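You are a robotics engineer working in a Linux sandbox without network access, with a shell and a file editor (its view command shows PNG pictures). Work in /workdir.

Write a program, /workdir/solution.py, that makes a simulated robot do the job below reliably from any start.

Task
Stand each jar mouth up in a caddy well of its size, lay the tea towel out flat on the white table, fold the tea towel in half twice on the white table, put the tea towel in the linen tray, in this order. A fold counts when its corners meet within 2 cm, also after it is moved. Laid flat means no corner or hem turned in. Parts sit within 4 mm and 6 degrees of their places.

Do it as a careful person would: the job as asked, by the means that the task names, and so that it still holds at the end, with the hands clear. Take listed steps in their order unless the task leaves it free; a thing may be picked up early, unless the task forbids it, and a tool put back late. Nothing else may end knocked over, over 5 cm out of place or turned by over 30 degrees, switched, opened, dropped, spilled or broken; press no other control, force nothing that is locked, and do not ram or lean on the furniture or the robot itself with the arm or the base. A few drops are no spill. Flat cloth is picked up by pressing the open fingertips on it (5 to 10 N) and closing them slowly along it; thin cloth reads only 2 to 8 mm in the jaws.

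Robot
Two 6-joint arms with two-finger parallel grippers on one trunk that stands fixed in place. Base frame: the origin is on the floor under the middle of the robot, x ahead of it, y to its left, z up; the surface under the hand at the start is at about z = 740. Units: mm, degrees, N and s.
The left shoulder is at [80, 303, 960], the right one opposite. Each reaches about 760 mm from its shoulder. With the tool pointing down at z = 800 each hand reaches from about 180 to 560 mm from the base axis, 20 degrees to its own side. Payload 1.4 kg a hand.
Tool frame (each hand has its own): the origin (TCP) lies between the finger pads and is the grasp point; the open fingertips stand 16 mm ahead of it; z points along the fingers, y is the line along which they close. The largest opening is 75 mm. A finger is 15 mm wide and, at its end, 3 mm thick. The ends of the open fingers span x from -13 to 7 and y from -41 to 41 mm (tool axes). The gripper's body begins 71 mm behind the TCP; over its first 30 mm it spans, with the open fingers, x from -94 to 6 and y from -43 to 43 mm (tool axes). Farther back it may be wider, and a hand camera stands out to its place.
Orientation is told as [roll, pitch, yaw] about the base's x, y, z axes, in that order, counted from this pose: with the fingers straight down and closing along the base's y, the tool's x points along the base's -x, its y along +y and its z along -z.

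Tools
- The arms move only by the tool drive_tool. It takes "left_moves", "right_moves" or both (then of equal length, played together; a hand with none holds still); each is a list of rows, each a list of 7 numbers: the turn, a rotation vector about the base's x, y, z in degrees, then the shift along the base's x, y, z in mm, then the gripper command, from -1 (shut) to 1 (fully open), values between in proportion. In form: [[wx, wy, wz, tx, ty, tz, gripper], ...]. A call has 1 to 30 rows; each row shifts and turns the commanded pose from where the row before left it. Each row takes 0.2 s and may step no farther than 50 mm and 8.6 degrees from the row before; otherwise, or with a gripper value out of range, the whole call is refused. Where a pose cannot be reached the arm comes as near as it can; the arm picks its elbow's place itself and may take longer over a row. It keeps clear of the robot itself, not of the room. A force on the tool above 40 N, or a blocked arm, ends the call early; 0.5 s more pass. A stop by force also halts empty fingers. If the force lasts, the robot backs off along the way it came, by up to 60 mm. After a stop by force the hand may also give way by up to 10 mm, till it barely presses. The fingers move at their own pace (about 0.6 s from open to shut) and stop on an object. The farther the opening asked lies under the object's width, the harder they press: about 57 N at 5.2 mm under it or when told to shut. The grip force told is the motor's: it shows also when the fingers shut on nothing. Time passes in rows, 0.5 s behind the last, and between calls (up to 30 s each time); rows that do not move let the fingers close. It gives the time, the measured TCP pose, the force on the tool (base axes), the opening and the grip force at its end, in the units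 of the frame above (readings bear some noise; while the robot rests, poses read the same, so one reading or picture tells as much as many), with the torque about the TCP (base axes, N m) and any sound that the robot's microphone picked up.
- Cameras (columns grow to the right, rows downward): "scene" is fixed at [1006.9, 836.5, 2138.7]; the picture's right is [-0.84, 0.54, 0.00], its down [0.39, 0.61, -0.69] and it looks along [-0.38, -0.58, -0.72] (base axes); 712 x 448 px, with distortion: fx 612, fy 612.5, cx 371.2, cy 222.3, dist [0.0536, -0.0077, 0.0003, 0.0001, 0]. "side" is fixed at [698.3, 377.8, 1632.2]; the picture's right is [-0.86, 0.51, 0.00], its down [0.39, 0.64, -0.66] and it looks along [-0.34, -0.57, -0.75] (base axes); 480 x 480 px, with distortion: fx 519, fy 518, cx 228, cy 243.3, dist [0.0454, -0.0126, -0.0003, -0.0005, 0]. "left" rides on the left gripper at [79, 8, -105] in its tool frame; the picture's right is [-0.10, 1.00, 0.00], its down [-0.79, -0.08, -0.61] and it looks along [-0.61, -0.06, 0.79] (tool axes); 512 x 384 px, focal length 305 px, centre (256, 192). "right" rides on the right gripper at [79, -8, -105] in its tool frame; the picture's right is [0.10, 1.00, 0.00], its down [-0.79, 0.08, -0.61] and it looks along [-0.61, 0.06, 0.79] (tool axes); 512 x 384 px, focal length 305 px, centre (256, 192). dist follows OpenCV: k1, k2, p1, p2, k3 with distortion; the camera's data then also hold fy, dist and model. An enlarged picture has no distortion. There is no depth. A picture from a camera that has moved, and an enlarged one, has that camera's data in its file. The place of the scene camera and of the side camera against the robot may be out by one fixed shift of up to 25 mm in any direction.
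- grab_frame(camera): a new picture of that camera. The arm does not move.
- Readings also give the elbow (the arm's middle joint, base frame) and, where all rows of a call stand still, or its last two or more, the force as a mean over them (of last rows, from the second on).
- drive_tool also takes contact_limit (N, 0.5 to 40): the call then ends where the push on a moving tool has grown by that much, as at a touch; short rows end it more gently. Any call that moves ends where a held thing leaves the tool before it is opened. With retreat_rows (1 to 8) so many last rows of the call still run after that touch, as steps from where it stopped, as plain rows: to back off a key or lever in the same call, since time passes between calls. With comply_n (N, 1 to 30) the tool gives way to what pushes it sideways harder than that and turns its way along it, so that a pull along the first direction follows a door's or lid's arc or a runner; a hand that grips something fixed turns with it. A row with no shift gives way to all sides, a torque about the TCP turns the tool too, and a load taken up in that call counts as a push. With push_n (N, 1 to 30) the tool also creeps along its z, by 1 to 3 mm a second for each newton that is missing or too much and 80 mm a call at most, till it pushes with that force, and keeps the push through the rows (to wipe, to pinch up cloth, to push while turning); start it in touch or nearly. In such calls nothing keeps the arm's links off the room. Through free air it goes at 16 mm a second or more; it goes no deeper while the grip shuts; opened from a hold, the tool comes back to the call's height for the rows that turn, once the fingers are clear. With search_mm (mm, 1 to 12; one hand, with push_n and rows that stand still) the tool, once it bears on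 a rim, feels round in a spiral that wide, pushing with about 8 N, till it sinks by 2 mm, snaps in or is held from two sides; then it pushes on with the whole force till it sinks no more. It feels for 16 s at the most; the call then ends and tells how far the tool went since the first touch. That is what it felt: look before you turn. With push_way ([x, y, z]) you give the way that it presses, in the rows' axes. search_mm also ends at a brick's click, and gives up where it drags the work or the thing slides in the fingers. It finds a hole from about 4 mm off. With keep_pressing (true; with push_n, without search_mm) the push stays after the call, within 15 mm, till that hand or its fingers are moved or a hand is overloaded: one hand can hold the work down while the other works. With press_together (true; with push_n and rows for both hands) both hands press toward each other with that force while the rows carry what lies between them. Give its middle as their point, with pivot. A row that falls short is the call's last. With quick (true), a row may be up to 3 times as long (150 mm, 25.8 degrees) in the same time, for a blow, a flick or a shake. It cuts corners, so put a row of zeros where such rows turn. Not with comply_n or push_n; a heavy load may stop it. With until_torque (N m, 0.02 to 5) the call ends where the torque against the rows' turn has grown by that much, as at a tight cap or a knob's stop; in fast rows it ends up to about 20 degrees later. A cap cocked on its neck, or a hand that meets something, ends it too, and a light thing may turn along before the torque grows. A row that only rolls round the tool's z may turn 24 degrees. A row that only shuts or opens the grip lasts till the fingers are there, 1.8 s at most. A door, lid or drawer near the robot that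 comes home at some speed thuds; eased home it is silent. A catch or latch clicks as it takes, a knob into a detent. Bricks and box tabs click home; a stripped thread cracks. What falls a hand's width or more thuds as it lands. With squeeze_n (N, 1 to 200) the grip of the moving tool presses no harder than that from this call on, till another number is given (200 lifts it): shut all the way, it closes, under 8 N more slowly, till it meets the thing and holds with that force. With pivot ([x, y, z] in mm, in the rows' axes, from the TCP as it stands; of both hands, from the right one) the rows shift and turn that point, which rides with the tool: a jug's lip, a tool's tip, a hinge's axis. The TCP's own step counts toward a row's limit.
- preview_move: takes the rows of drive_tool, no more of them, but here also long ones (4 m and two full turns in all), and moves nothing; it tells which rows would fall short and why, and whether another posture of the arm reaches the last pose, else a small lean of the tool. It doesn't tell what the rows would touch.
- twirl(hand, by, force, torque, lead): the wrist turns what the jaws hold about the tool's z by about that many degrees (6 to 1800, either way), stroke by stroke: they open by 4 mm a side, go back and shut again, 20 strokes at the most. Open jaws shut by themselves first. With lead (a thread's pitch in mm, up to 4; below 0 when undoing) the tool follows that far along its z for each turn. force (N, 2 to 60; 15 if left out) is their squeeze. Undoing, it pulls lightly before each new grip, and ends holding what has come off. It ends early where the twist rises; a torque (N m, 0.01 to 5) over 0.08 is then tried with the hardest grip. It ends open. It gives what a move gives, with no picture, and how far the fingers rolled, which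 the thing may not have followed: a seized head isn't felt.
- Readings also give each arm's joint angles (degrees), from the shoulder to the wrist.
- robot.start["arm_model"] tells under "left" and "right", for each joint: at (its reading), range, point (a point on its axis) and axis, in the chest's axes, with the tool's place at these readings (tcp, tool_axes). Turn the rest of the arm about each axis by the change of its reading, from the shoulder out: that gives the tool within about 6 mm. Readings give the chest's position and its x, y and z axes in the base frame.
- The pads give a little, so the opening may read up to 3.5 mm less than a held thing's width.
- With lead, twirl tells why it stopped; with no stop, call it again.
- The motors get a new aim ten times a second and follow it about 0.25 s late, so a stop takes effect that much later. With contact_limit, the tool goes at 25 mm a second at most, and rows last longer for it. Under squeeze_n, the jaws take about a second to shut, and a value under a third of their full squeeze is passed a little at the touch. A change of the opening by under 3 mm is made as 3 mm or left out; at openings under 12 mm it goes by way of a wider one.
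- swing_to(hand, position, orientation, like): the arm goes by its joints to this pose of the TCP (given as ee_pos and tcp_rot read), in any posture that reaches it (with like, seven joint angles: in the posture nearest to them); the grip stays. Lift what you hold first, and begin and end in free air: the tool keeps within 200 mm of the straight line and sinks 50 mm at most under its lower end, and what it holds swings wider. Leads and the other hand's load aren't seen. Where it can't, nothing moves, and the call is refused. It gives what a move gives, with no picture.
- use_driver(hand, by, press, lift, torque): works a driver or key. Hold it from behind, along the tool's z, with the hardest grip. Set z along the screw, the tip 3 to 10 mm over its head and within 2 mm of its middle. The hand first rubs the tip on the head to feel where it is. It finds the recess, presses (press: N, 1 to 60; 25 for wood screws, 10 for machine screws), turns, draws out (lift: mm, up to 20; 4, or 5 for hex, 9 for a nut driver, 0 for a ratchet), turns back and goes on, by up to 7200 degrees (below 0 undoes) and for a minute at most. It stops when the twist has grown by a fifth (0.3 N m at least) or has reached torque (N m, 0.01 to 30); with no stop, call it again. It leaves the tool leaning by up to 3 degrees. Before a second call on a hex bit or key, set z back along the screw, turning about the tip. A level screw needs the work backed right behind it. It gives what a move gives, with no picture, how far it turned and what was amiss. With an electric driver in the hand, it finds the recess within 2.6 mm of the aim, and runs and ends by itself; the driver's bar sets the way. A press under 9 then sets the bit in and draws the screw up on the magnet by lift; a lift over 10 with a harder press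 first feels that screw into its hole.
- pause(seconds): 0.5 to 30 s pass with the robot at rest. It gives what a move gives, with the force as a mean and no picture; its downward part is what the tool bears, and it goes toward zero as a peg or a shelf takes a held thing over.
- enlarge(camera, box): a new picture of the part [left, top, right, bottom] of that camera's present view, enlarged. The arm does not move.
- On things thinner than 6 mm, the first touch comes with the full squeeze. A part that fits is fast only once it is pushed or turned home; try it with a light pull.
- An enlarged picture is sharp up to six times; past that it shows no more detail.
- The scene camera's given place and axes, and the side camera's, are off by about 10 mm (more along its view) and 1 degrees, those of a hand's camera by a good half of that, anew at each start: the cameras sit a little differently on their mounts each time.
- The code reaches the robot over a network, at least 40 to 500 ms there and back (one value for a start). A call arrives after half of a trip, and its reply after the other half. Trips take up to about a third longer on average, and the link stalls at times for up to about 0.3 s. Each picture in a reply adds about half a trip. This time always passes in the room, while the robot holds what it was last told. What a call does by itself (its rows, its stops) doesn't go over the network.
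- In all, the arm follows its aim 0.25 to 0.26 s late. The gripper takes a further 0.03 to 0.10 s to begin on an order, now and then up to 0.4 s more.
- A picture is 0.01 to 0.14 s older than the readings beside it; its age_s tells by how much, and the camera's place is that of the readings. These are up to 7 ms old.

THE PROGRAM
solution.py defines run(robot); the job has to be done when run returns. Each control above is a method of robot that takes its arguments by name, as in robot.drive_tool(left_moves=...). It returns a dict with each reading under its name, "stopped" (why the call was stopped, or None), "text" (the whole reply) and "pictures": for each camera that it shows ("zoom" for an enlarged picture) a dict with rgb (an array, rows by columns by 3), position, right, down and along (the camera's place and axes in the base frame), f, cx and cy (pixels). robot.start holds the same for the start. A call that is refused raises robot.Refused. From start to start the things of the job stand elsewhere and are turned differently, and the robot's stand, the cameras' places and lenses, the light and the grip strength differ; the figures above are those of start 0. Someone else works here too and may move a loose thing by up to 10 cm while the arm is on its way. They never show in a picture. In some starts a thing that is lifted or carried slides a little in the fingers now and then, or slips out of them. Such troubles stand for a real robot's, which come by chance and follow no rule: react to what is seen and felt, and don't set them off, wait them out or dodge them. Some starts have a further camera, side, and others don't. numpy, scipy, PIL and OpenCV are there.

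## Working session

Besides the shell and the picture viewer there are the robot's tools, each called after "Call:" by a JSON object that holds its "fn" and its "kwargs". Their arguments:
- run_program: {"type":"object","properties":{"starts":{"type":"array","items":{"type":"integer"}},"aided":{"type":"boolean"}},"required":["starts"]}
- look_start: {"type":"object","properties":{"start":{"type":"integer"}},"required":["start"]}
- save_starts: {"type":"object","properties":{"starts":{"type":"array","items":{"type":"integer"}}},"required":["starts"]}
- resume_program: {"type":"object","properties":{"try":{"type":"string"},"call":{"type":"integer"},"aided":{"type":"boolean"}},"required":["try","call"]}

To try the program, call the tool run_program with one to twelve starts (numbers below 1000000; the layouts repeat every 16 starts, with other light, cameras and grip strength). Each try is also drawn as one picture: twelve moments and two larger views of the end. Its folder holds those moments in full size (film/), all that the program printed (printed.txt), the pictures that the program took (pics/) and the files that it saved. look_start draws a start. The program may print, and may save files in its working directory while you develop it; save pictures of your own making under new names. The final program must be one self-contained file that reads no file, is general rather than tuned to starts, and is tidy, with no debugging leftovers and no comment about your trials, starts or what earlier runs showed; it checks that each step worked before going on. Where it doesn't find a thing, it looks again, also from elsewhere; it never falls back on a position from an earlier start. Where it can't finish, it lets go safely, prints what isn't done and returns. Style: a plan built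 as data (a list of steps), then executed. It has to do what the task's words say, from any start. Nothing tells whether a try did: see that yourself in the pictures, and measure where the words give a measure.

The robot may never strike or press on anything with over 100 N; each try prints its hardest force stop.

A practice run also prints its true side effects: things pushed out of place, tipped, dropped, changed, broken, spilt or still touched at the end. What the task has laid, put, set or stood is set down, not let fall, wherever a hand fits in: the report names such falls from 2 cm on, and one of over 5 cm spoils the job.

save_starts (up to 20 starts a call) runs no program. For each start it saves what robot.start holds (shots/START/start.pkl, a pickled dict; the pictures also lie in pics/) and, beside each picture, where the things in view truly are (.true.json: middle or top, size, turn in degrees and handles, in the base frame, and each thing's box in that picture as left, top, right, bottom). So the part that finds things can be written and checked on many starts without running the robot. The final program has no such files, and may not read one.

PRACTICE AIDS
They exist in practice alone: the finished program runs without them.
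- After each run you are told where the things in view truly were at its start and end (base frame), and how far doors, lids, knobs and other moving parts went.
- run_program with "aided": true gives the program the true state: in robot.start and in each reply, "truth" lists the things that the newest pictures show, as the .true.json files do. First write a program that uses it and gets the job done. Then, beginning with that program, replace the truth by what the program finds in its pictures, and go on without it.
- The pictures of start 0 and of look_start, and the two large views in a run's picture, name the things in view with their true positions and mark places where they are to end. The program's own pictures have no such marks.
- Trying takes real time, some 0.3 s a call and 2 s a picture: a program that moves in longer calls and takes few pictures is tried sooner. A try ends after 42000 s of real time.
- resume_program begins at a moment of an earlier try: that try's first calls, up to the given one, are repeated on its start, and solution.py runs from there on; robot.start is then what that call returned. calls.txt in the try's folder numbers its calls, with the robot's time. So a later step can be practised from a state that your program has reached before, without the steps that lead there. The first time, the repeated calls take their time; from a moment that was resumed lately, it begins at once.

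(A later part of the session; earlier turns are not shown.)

View /workdir/view/a.png

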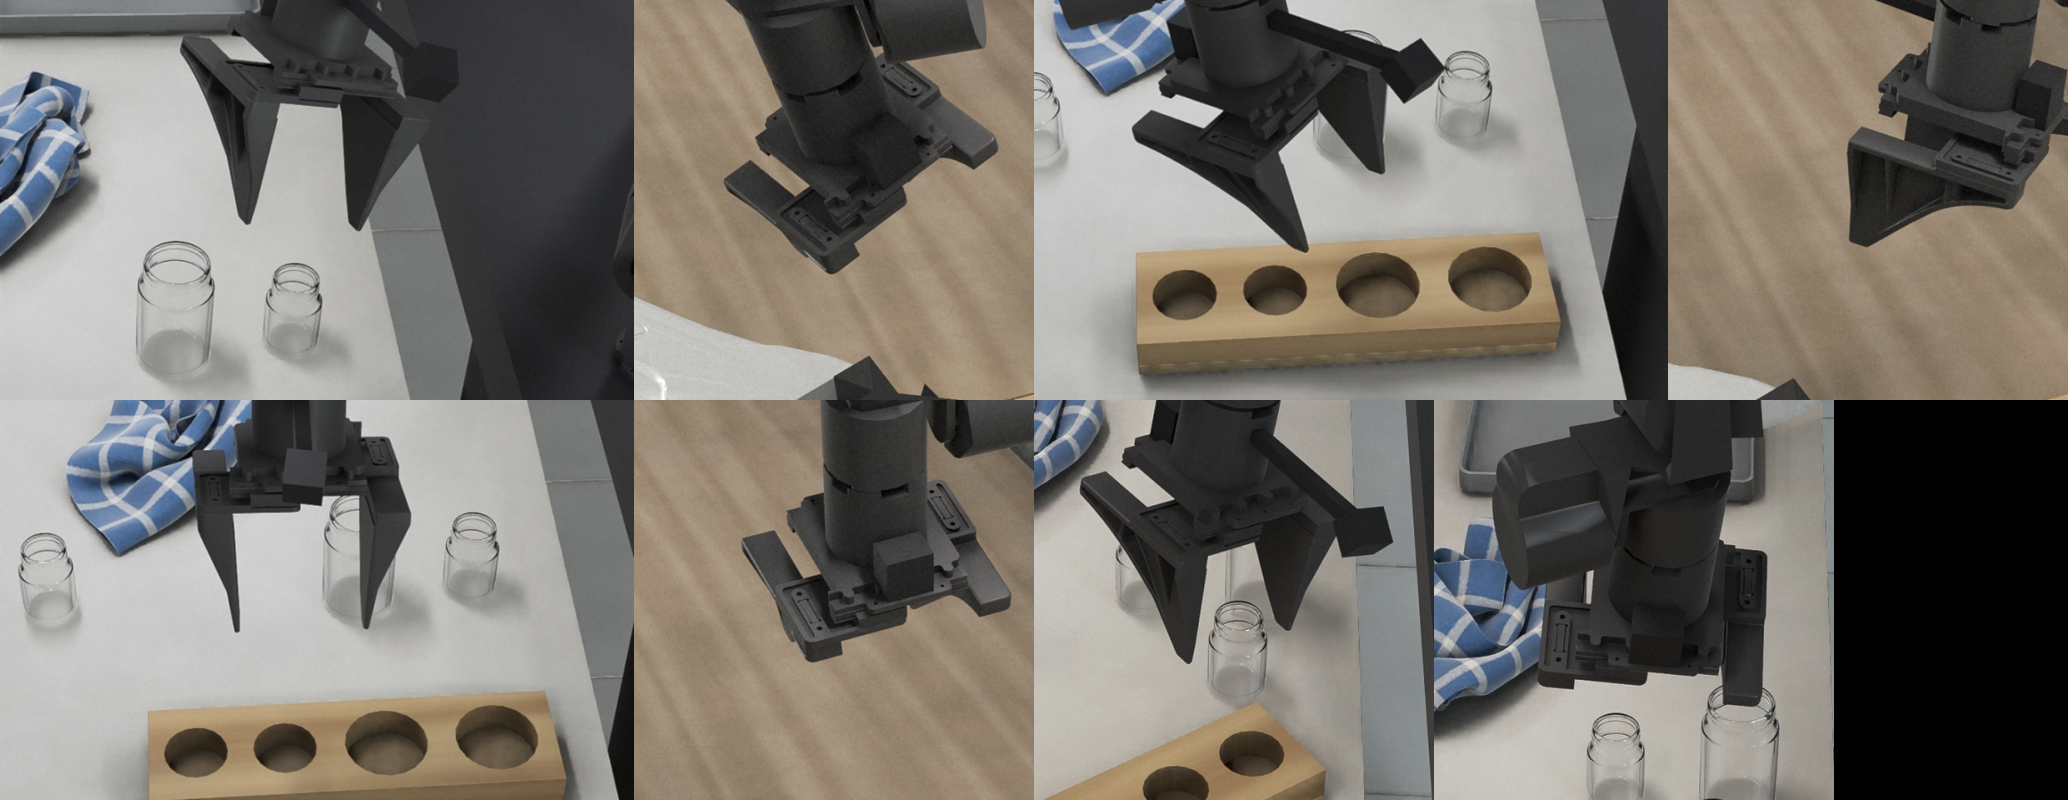

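```bash
mkdir -p /workdir/src && cd /workdir/src && cat > 00_head.py <<'E'
"""Stands the jars in their caddy, then spreads the tea towel, folds it twice and puts it in the tray.

Lengths are in mm and angles in radians, unless a name says degrees. A pose is a pair of a
position and a rotation matrix, in the robot's base frame.
"""
import itertools
from dataclasses import dataclass

import cv2
import numpy as np
from scipy.linalg import block_diag
from scipy.optimize import least_squares
from scipy.spatial.transform import Rotation

cv2.setNumThreads(1)

TABLE_Z = 740.0
UP = np.array([0.0, 0.0, 1.0])
DEG = np.pi / 180


class Trouble(Exception):
    """A step did not work out; the message says how."""


# ---------------------------------------------------------------------------------------- geometry

def norm(v):
    return np.linalg.norm(v, axis=-1)


def unit(v):
    v = np.asarray(v, float)
    return v / np.maximum(norm(v), 1e-9)[..., None]


def at_height(point, z):
    """The point or points with the same x and y, at height z."""
    xy = np.asarray(point, float)[..., :2]
    return np.concatenate([xy, np.broadcast_to(z, xy.shape[:-1])[..., None]], axis=-1)


def heading(angle):
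    return np.stack([np.cos(angle), np.sin(angle), np.zeros_like(angle, dtype=float)], axis=-1)


def bearing(v):
    return np.arctan2(v[..., 1], v[..., 0])


def wrap(angle, period=2 * np.pi):
    return (angle + period / 2) % period - period / 2


def turn_about(axis, angle):
    """Rotation matrices about the x (0), y (1) or z (2) axis."""
    angle = np.asarray(angle, float)
    i, j = (axis + 1) % 3, (axis + 2) % 3
    out = np.zeros(angle.shape + (3, 3))
    out[..., axis, axis] = 1
    out[..., i, i] = out[..., j, j] = np.cos(angle)
    out[..., j, i] = np.sin(angle)
    out[..., i, j] = -out[..., j, i]
    return out


def from_rotvec(v):
    return Rotation.from_rotvec(v).as_matrix()


def to_rotvec(matrix):
    return Rotation.from_matrix(matrix).as_rotvec()


def attitude(yaw, lean, roll=0.0):
    """Tool axes with the fingers leaning from straight down toward the heading `yaw`."""
    return turn_about(2, yaw) @ turn_about(1, np.pi - np.asarray(lean)) @ turn_about(2, roll)


E
cat > 10_arm.py <<'E'
# --------------------------------------------------------------------------------------------- arm

SHOULDER_OUT, UPPER_ARM, FOREARM, WRIST_LINK = 20.0, 264.0, 252.25, 74.0
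FOREARM_BEND = 13.76 * DEG
WRIST_TO_TCP = np.array([44.0, 0.0, 166.4])
JOINT_LOW = np.array([-146, -86, 18, -87, -87, -117]) * DEG
JOINT_HIGH = np.array([146, 116, 172, 87, 87, 117]) * DEG
JOINT_RESERVE = np.array([6, 5, 12, 3, 5, 3]) * DEG
STIFFNESS = np.array([80.0, 80.0, 80.0, 10.0, 10.0, 10.0])  # N m per radian of lag
FRICTION_LAG = np.array([0.35, 0.75, 0.5, 0.8, 0.8, 0.85]) * DEG
FRICTION_PER_LOAD = np.array([0, 0.05, 0.08, 0, 0, 0]) * DEG
GEAR_PLAY = np.array([0.19, 0.04, 0.05, 0.08, 0.06, 0.05]) * DEG
SAG_PER_LOAD = np.array([0, 0.05, 0.05, 0.45, 0.45, 0]) * DEG
FULL_OPENING = 75.0
FINGERTIP = np.array([0.0, 0.0, 16.0])
CAMERA_MOUNT = {
    "left": (np.array([79.3, 7.9, -104.7]), from_rotvec(np.array([-28.45, -31.37, 91.73]) * DEG)),
    "right": (np.array([79.3, -7.9, -104.7]), from_rotvec(np.array([-30.55, -27.72, 81.1]) * DEG)),
}

# Balls (x, y, z, radius; tool axes) that cover the hand. A finger's y counts from its pad.
FINGER_BALLS = np.array([
    [-1, 1.5, 13, 3], [4, 2, 6, 3], [-11, 2, 5, 3], [2, 4, -12, 5], [-20, 4, -13, 5],
    [-1, 8, -34, 8], [-36, 8, -33, 8], [-6, 12, -58, 13], [-42, 12, -57, 13], [-80, 12, -61, 13]])
HAND_BALLS = np.array([
    [-20, -22, -85, 28], [-20, 22, -85, 28], [-68, -22, -85, 28], [-68, 22, -85, 28],
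    [-50, 0, -122, 42], [-44, 0, -166, 36], [-44, 0, -205, 38],
    [88, 0, -117, 27], [52, 0, -126, 12], [18, 0, -136, 12]])


class Arm:
    """Kinematics of one arm, with what has been learnt of its joints and its camera.

    Joint angles are the true ones unless a name says `read`. The motors' readings differ from
    them by fixed offsets, by sag under gravity and by gear play.
    """

    def __init__(self, name, reading):
        self.name = name
        self.side = 1 if name == "left" else -1
        self.base = np.array([60.0, 300.0 * self.side, 960.0])
        self.offset = np.zeros(6)
        self.mount_error = np.zeros(6)
        self.sense = np.zeros(6)
        self.friction = np.ones(6)
        self.take(reading)
        self.aim = self.read.copy()
        self.opening = self.width

    def take(self, reading):
        position = np.array(reading[self.name + "_ee_pos"], float)
        turn = Rotation.from_euler("xyz", reading[self.name + "_tcp_rot"], degrees=True)
        self.read = self.inverse(position, turn.as_matrix() @ attitude(0, 0))
        self.width = reading[self.name + "_width"]
        self.grip_force = reading[self.name + "_grip_force"]
        self.force = np.array(reading[self.name + "_ft_force"], float)

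    @property
    def joints(self):
        return self.to_true(self.read, self.sense)

    @property
    def pose(self):
        return self.forward(self.joints)

    @property
    def tip(self):
        position, axes = self.pose
        return position + axes @ FINGERTIP

    def to_true(self, read, sense):
        return read + self.offset + SAG_PER_LOAD * self.gravity_load(read) - GEAR_PLAY * sense

    def to_read(self, joints, sense):
        return joints - self.offset - SAG_PER_LOAD * self.gravity_load(joints) + GEAR_PLAY * sense

    def dead_band(self, joints):
        """How far each joint trails its command while it moves."""
        return self.friction * (FRICTION_LAG + FRICTION_PER_LOAD * abs(self.gravity_load(joints)))

    def chain(self, q):
        """A point on each joint's axis, those axes, and the tool's pose."""
        q = np.moveaxis(np.asarray(q, float), -1, 0)
        swivel = turn_about(2, q[0])
        out, across = swivel[..., 0], swivel[..., 1]

        def link(length, pitch):
            return length * (np.sin(pitch)[..., None] * out + np.cos(pitch)[..., None] * UP)

        shoulder = self.base + SHOULDER_OUT * out
        elbow = shoulder + link(UPPER_ARM, q[1])
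        wrist = elbow + link(FOREARM, q[1] + q[2] - FOREARM_BEND)
        pitched = swivel @ turn_about(1, q[1] + q[2] + q[3])
        hub = wrist + WRIST_LINK * pitched[..., 2]
        tool = pitched @ turn_about(0, q[4]) @ turn_about(2, q[5])
        points = np.stack([self.base + 0 * out, shoulder, elbow, wrist, hub, hub], axis=-2)
        axes = np.stack([swivel[..., 2], across, across, across, pitched[..., 0], tool[..., 2]], -2)
        return points, axes, hub + tool @ WRIST_TO_TCP, tool

    def forward(self, q):
        return self.chain(q)[2:]

    def inverse(self, position, tool):
        """Joint angles for tool poses; the elbow comes out straight where they are too far."""
        hub = position - tool @ WRIST_TO_TCP - self.base
        swivel = bearing(hub)
        local = turn_about(2, -swivel) @ tool
        pitch = np.arctan2(local[..., 0, 2], local[..., 2, 2]) % (2 * np.pi)
        out = norm(hub[..., :2]) - SHOULDER_OUT - WRIST_LINK * np.sin(pitch)
        up = hub[..., 2] - WRIST_LINK * np.cos(pitch)
        cosine = (out ** 2 + up ** 2 - UPPER_ARM ** 2 - FOREARM ** 2) / (2 * UPPER_ARM * FOREARM)
        bend = np.arccos(np.clip(cosine, -1, 1))
        shoulder = np.arctan2(out, up) - np.arctan2(
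            FOREARM * np.sin(bend), UPPER_ARM + FOREARM * np.cos(bend))
        elbow = bend + FOREARM_BEND
        return np.stack([swivel, shoulder, elbow, pitch - shoulder - elbow,
                         np.arcsin(np.clip(-local[..., 1, 2], -1, 1)),
                         np.arctan2(local[..., 1, 0], local[..., 1, 1])], axis=-1)

    def reach_tip(self, tip, tool):
        """Joint angles that bring the point between the fingertips to `tip`."""
        return self.inverse(tip - tool @ FINGERTIP, tool)

    def slack(self, q):
        """The least angle that any joint has left of its working range; below 0 out of reach."""
        read = q - self.offset
        return (np.minimum(read - JOINT_LOW, JOINT_HIGH - read) - JOINT_RESERVE).min(axis=-1)

    def jacobian(self, q, point):
        """How a point that rides on the tool shifts, and how the tool turns, with each joint."""
        points, axes, _, _ = self.chain(q)
        return np.vstack([np.cross(axes, point - points).T, axes.T])

    def gravity_load(self, q):
        """The torque of the arm's own weight on each joint, in N m."""
        points, axes, _, tool = self.chain(q)
        middles = (points[..., 1:4, :] + points[..., 2:5, :]) / 2
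        links = [(middles[..., 0, :], 1.5, 2), (middles[..., 1, :], 1.0, 3),
                 (middles[..., 2, :], 0.8, 4), (points[..., 4, :] + 70 * tool[..., 2], 0.8, 6)]
        load = np.zeros(np.shape(q))
        for middle, mass, carriers in links:
            moment = np.cross(middle[..., None, :] - points, -9.81e-3 * mass * UP)
            load[..., :carriers] += (moment * axes).sum(axis=-1)[..., :carriers]
        return load

    def camera_in_tool(self):
        place, axes = CAMERA_MOUNT[self.name]
        return place + self.mount_error[:3], from_rotvec(self.mount_error[3:]) @ axes

    def camera(self, q):
        position, tool = self.forward(q)
        place, axes = self.camera_in_tool()
        return position + tool @ place, tool @ axes

    def balls(self, q, opening):
        """Centres and radii of balls that cover the fingers, the hand and the arm, in this order."""
        points, axes, position, tool = self.chain(q)
        finger = FINGER_BALLS + [0, opening / 2, 0, 0]
        hand = np.vstack([finger, finger * [1, -1, 1, 1], HAND_BALLS])
        shoulder, elbow, wrist, hub = np.moveaxis(points[..., 1:5, :], -2, 0)
        crest = elbow + 55 * unit(np.cross(wrist - elbow, axes[..., 2, :]))
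        limb = [hub - 65 * axes[..., 4, :]]
        limb += [wrist + t * (crest - wrist) for t in np.linspace(0, 1, 6)]
        limb += [elbow + t * (shoulder - elbow) for t in np.linspace(0, 0.6, 4)]
        centres = position[..., None, :] + hand[:, :3] @ np.swapaxes(tool, -1, -2)
        return (np.concatenate([centres, np.stack(limb, axis=-2)], axis=-2),
                np.concatenate([hand[:, 3], np.full(len(limb), 46.0)]))


E
cat > 20_rig.py <<'E'
# ------------------------------------------------------------------------------------------ motion

ROW_SHIFT, ROW_TURN, ROWS_PER_CALL = 48.0, 8.3 * DEG, 30


def row_lengths(arm, joints):
    """The length of each step of a joint path, in rows at full speed."""
    position, tool = arm.forward(joints)
    turn = norm(to_rotvec(tool[1:] @ np.swapaxes(tool[:-1], 1, 2)))
    swing = abs(np.diff(joints, axis=0)).max(axis=1) / 1.3
    return np.maximum(norm(np.diff(position, axis=0)) / ROW_SHIFT, np.maximum(turn, swing) / ROW_TURN)


def resample(values, stations, wanted):
    return np.stack([np.interp(wanted, stations, column) for column in np.transpose(values)], axis=1)


class Rig:
    """Moves the two arms along joint paths, making up for the friction of their soft joints."""

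    def __init__(self, robot):
        self.robot = robot
        self.arms = [Arm(name, robot.start) for name in ("left", "right")]

    def other(self, arm):
        return self.arms[arm is self.arms[0]]

    def call(self, control, **arguments):
        try:
            reply = getattr(self.robot, control)(**arguments)
        except self.robot.Refused as refusal:
            raise Trouble(f"{control} was refused: {refusal}") from refusal
        if "left_ee_pos" in reply:
            for arm in self.arms:
                arm.take(reply)
        return reply

    def send(self, aims, **options):
        """Commands, for each arm, a series of joint aims (as read), one row each."""
        series = {arm: np.vstack([arm.aim, np.clip(a, JOINT_LOW, JOINT_HIGH)])
                  for arm, a in aims.items()}
        lengths = np.max([row_lengths(arm, s) for arm, s in series.items()], axis=0)
        pieces = np.ceil(np.maximum(lengths * np.where(lengths > 1, 1.1, 1), 1)).astype(int)
        steps = np.concatenate([[0]] + [i + np.arange(1, n + 1) / n for i, n in enumerate(pieces)])
        series = {arm: resample(s, np.arange(len(s)), steps) for arm, s in series.items()}
        for first in range(0, len(steps) - 1, ROWS_PER_CALL):
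            parts = {arm: s[first:first + ROWS_PER_CALL + 1] for arm, s in series.items()}
            moves = {arm.name + "_moves": self.rows(arm, part) for arm, part in parts.items()}
            reply = self.call("drive_tool", **moves, **options)
            for arm, part in parts.items():
                arm.aim = arm.read.copy() if reply["stopped"] else part[-1]
            if reply["stopped"]:
                raise Trouble(f"the move was stopped: {reply['stopped']}")
        return reply

    @staticmethod
    def rows(arm, aims):
        position, tool = arm.forward(aims)
        turns = to_rotvec(tool[1:] @ np.swapaxes(tool[:-1], 1, 2)) / DEG
        grip = np.clip(2 * arm.opening / FULL_OPENING - 1, -1, 1)
        return np.column_stack([turns, np.diff(position, axis=0), np.full(len(turns), grip)]).tolist()

    def follow(self, paths, speed=1.0, press=0.0, rest=1):
        """Runs equally long joint paths together; `press` is a downward force at their end."""
        paths = {arm: np.vstack([arm.joints, path]) for arm, path in paths.items()}
        lengths = np.max([row_lengths(arm, path) for arm, path in paths.items()], axis=0)
        stations = np.concatenate([[0], np.cumsum(lengths + 1e-6)])
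        pace = np.concatenate([[0.6], np.ones(int(stations[-1] / (0.92 * speed))), [0.55, 0.2]])
        wanted = stations[-1] * np.cumsum(pace) / pace.sum()
        aims, steady = {}, {}
        for arm, path in paths.items():
            joints = resample(path, stations, wanted)
            senses = self.senses(path[0], joints, arm.sense)
            aim = arm.to_read(joints, senses) + senses * arm.dead_band(joints)
            torque = arm.jacobian(joints[-1], arm.forward(joints[-1])[0])[2] * -press / 1000
            aims[arm] = np.vstack([aim] + [aim[-1] + torque / STIFFNESS] * rest)
            arm.sense = senses[-1]
            steady[arm] = (joints[-1] - joints[max(len(joints) - 6, 0)]) * arm.sense > 3 * DEG
        self.send(aims)
        if not press:
            for arm, moved in steady.items():
                ratio = (arm.aim - arm.read) * arm.sense / arm.dead_band(arm.read)
                arm.friction[moved] *= np.clip(ratio[moved], 0.6, 1.6) ** 0.2

    @staticmethod
    def senses(start, joints, sense):
        """The direction in which each joint is travelling at each point of a path."""
        farthest, senses = start, []
        for q in joints:
            sense = np.where(abs(q - farthest) > 0.08 * DEG, np.sign(q - farthest), sense)
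            farthest = np.where((q - farthest) * sense > 0, q, farthest)
            senses.append(sense)
        return np.array(senses)

    def settle(self, goals, within=1.0, point=FINGERTIP, tries=4):
        """Nudges sticking joints till a point on each tool is that near to where it should be."""
        for _ in range(tries):
            aims = {}
            for arm, goal in goals.items():
                (position, tool), (wanted, axes) = arm.pose, arm.forward(goal)
                error = goal - arm.joints
                near = norm(position + tool @ point - wanted - axes @ point) < within
                if near and abs(error).max() < within * 0.8 * DEG:
                    continue
                moving = abs(error) > 0.07 * DEG
                sense = np.where(moving, np.sign(error), arm.sense)
                reversal = (sense - arm.sense) * (0.85 * arm.dead_band(goal) + GEAR_PLAY)
                aims[arm] = [arm.aim + moving * error + reversal] * 2
                arm.sense = sense
            if not aims:
                return
            self.send(aims)

    def set_jaws(self, openings, **options):
        for arm, opening in openings.items():
            arm.opening = opening
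        self.send({arm: [arm.aim] * 2 for arm in openings}, **options)

    def resync(self, arm):
        """Makes the command known again after a call that has shifted it by itself."""
        position, tool = arm.forward(arm.read)
        angles = Rotation.from_matrix(tool @ attitude(0, 0).T).as_euler("xyz", degrees=True)
        arm.aim, arm.sense = arm.read.copy(), np.zeros(6)
        self.call("swing_to", hand=arm.name, position=position.tolist(), orientation=angles.tolist())

    def wait(self, seconds):
        self.call("pause", seconds=seconds)


E
cat > 30_view.py <<'E'
# ---------------------------------------------------------------------------------------- pictures

def picture_pose(picture):
    left, _, right = np.linalg.svd(np.array([picture[k] for k in ("right", "down", "along")]).T)
    return np.array(picture["position"], float), left @ right


def sample(image, pixels, outside=np.nan):
    """The image's values at pixel positions, which are given in an array of any shape."""
    shape = pixels.shape[:-1]
    grid = np.clip(pixels, -1e4, 1e4).astype(np.float32).reshape(-1, shape[-1], 2)
    values = cv2.remap(image, grid, None, cv2.INTER_LINEAR, borderValue=(outside,) * 4)
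    return values.reshape(shape + image.shape[2:])


def blur(image, sigma):
    return cv2.GaussianBlur(image.astype(np.float32), (0, 0), sigma)


def disc(radius):
    size = 2 * max(int(round(radius)), 1) + 1
    return cv2.getStructuringElement(cv2.MORPH_ELLIPSE, (size, size))


class Camera:
    """A camera that is fixed in the room or, with `arm`, rides on a hand."""

    def __init__(self, name, picture, arm=None):
        self.name, self.arm = name, arm
        self.given_pose = picture_pose(picture)
        self.focal, self.centre = picture["f"], np.array([picture["cx"], picture["cy"]])
        self.size = np.array(picture["rgb"].shape[1::-1])
        self.error = np.zeros(6)

    def pose(self, read=None, sense=None):
        if self.arm:
            joints = self.arm.joints if read is None else self.arm.to_true(read, sense)
            return self.arm.camera(joints)
        position, axes = self.given_pose
        return position + axes @ self.error[:3], axes @ from_rotvec(self.error[3:])

    def pixels(self, points, pose):
        """Where points show in the whole picture, from one camera pose or from many."""
        position, axes = pose
        local = (points - position[..., None, :]) @ axes
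        return self.centre + self.focal * local[..., :2] / np.maximum(local[..., 2:], 1.0)


class View:
    """An undistorted picture with the pose of its camera and the places of the arms in it."""

    def __init__(self, camera, picture, arms):
        self.camera, self.rgb = camera, np.asarray(picture["rgb"], np.uint8)
        self.focal, self.centre = picture["f"], np.array([picture["cx"], picture["cy"]]) - 0.5
        self.size = np.array(self.rgb.shape[1::-1])
        if picture.get("dist") is not None:
            ideal = np.array([[self.focal, 0, self.centre[0]], [0, self.focal, self.centre[1]], UP])
            lens = ideal.copy()
            lens[1, 1] = picture["fy"]
            self.rgb = cv2.undistort(self.rgb, lens, np.array(picture["dist"], float), None, ideal)
        self.postures = [(arm, arm.read, arm.sense, arm.width) for arm in arms]
        self.posture = ()
        if camera.arm:
            (position, axes), (place, mount) = picture_pose(picture), CAMERA_MOUNT[camera.name]
            tool = axes @ mount.T
            self.posture = (camera.arm.inverse(position - tool @ place, tool), camera.arm.sense)
        self.refresh()

    def refresh(self):
        """Takes over the latest calibration."""
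        self.position, self.axes = self.camera.pose(*self.posture)
        return self

    def depth(self, points):
        return (points - self.position) @ self.axes[:, 2]

    def scale(self, point):
        """Pixels to the mm at a point."""
        return self.focal / max(self.depth(point), 1.0)

    def project(self, points):
        local = (points - self.position) @ self.axes
        return self.centre + self.focal * local[..., :2] / np.maximum(local[..., 2:], 1e-2)

    def rays(self, pixels):
        return at_height((np.asarray(pixels, float) - self.centre) / self.focal, 1.0) @ self.axes.T

    def on_plane(self, pixels, z):
        rays = self.rays(pixels)
        return self.position + rays * (z - self.position[2]) / np.minimum(rays[..., 2:], -1e-3)

    def unhidden(self):
        """1 where the picture shows the room, 0 where an arm may be in the way."""
        mask = np.ones(self.rgb.shape[:2], np.uint8)
        rim = heading(np.arange(0, 2 * np.pi, np.pi / 4))[:, :2] @ self.axes[:, :2].T
        for arm, read, sense, width in self.postures:
            centres, radii = arm.balls(arm.to_true(read, sense), width)
            parts = [range(7), range(5, 10), range(10, 17), range(15, 20), range(20, 24)]
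            if arm is not self.camera.arm:
                parts += [range(20, 27), range(27, 30), (25, 26, 30, 31), range(31, 37),
                          range(36, 41)]
            for part in map(list, parts):
                outline = (centres[part, None] + (radii[part, None, None] + 3) * rim).reshape(-1, 3)
                outline = outline[self.depth(outline) > 15]
                if len(outline) > 2:
                    cv2.fillConvexPoly(mask, cv2.convexHull(self.project(outline).astype(np.int32)), 0)
        return mask.astype(np.float32)

    def find_edges(self, image, points, normals, reach):
        """Looks across an outline for the steepest drop in brightness, going outward.

        The outline is level; `normals` point out of it. Returns the pixels found, the outline's
        normals in the picture and the strength of each edge (0 where there is none).
        """
        pixels = self.project(points)
        along = unit(self.project(points + 0.5 * np.cross(normals, UP)) - pixels)
        across = along[:, ::-1] * [-1, 1]
        across *= np.sign(((self.project(points + 0.5 * normals) - pixels) * across).sum(1))[:, None]
        offsets = np.arange(-np.ceil(reach) - 1, np.ceil(reach) + 1.1, 0.5)
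        profile = sample(image, pixels[:, None] + offsets[:, None] * across[:, None])
        drop = np.nan_to_num(profile[:, :-2] - profile[:, 2:])
        best = drop[:, 1:-1].argmax(axis=1) + 1
        before, peak, after = (drop[np.arange(len(best)), best + i] for i in (-1, 0, 1))
        valid = ~np.isnan(profile).any(axis=1) & (peak >= np.maximum(before, after))
        shift = offsets[best + 1] + 0.25 * (before - after) / np.minimum(before - 2 * peak + after, -1e-6)
        return pixels + (shift * valid)[:, None] * across, across, peak * valid * (self.depth(points) > 40)


E
```

```text
(no output)
```

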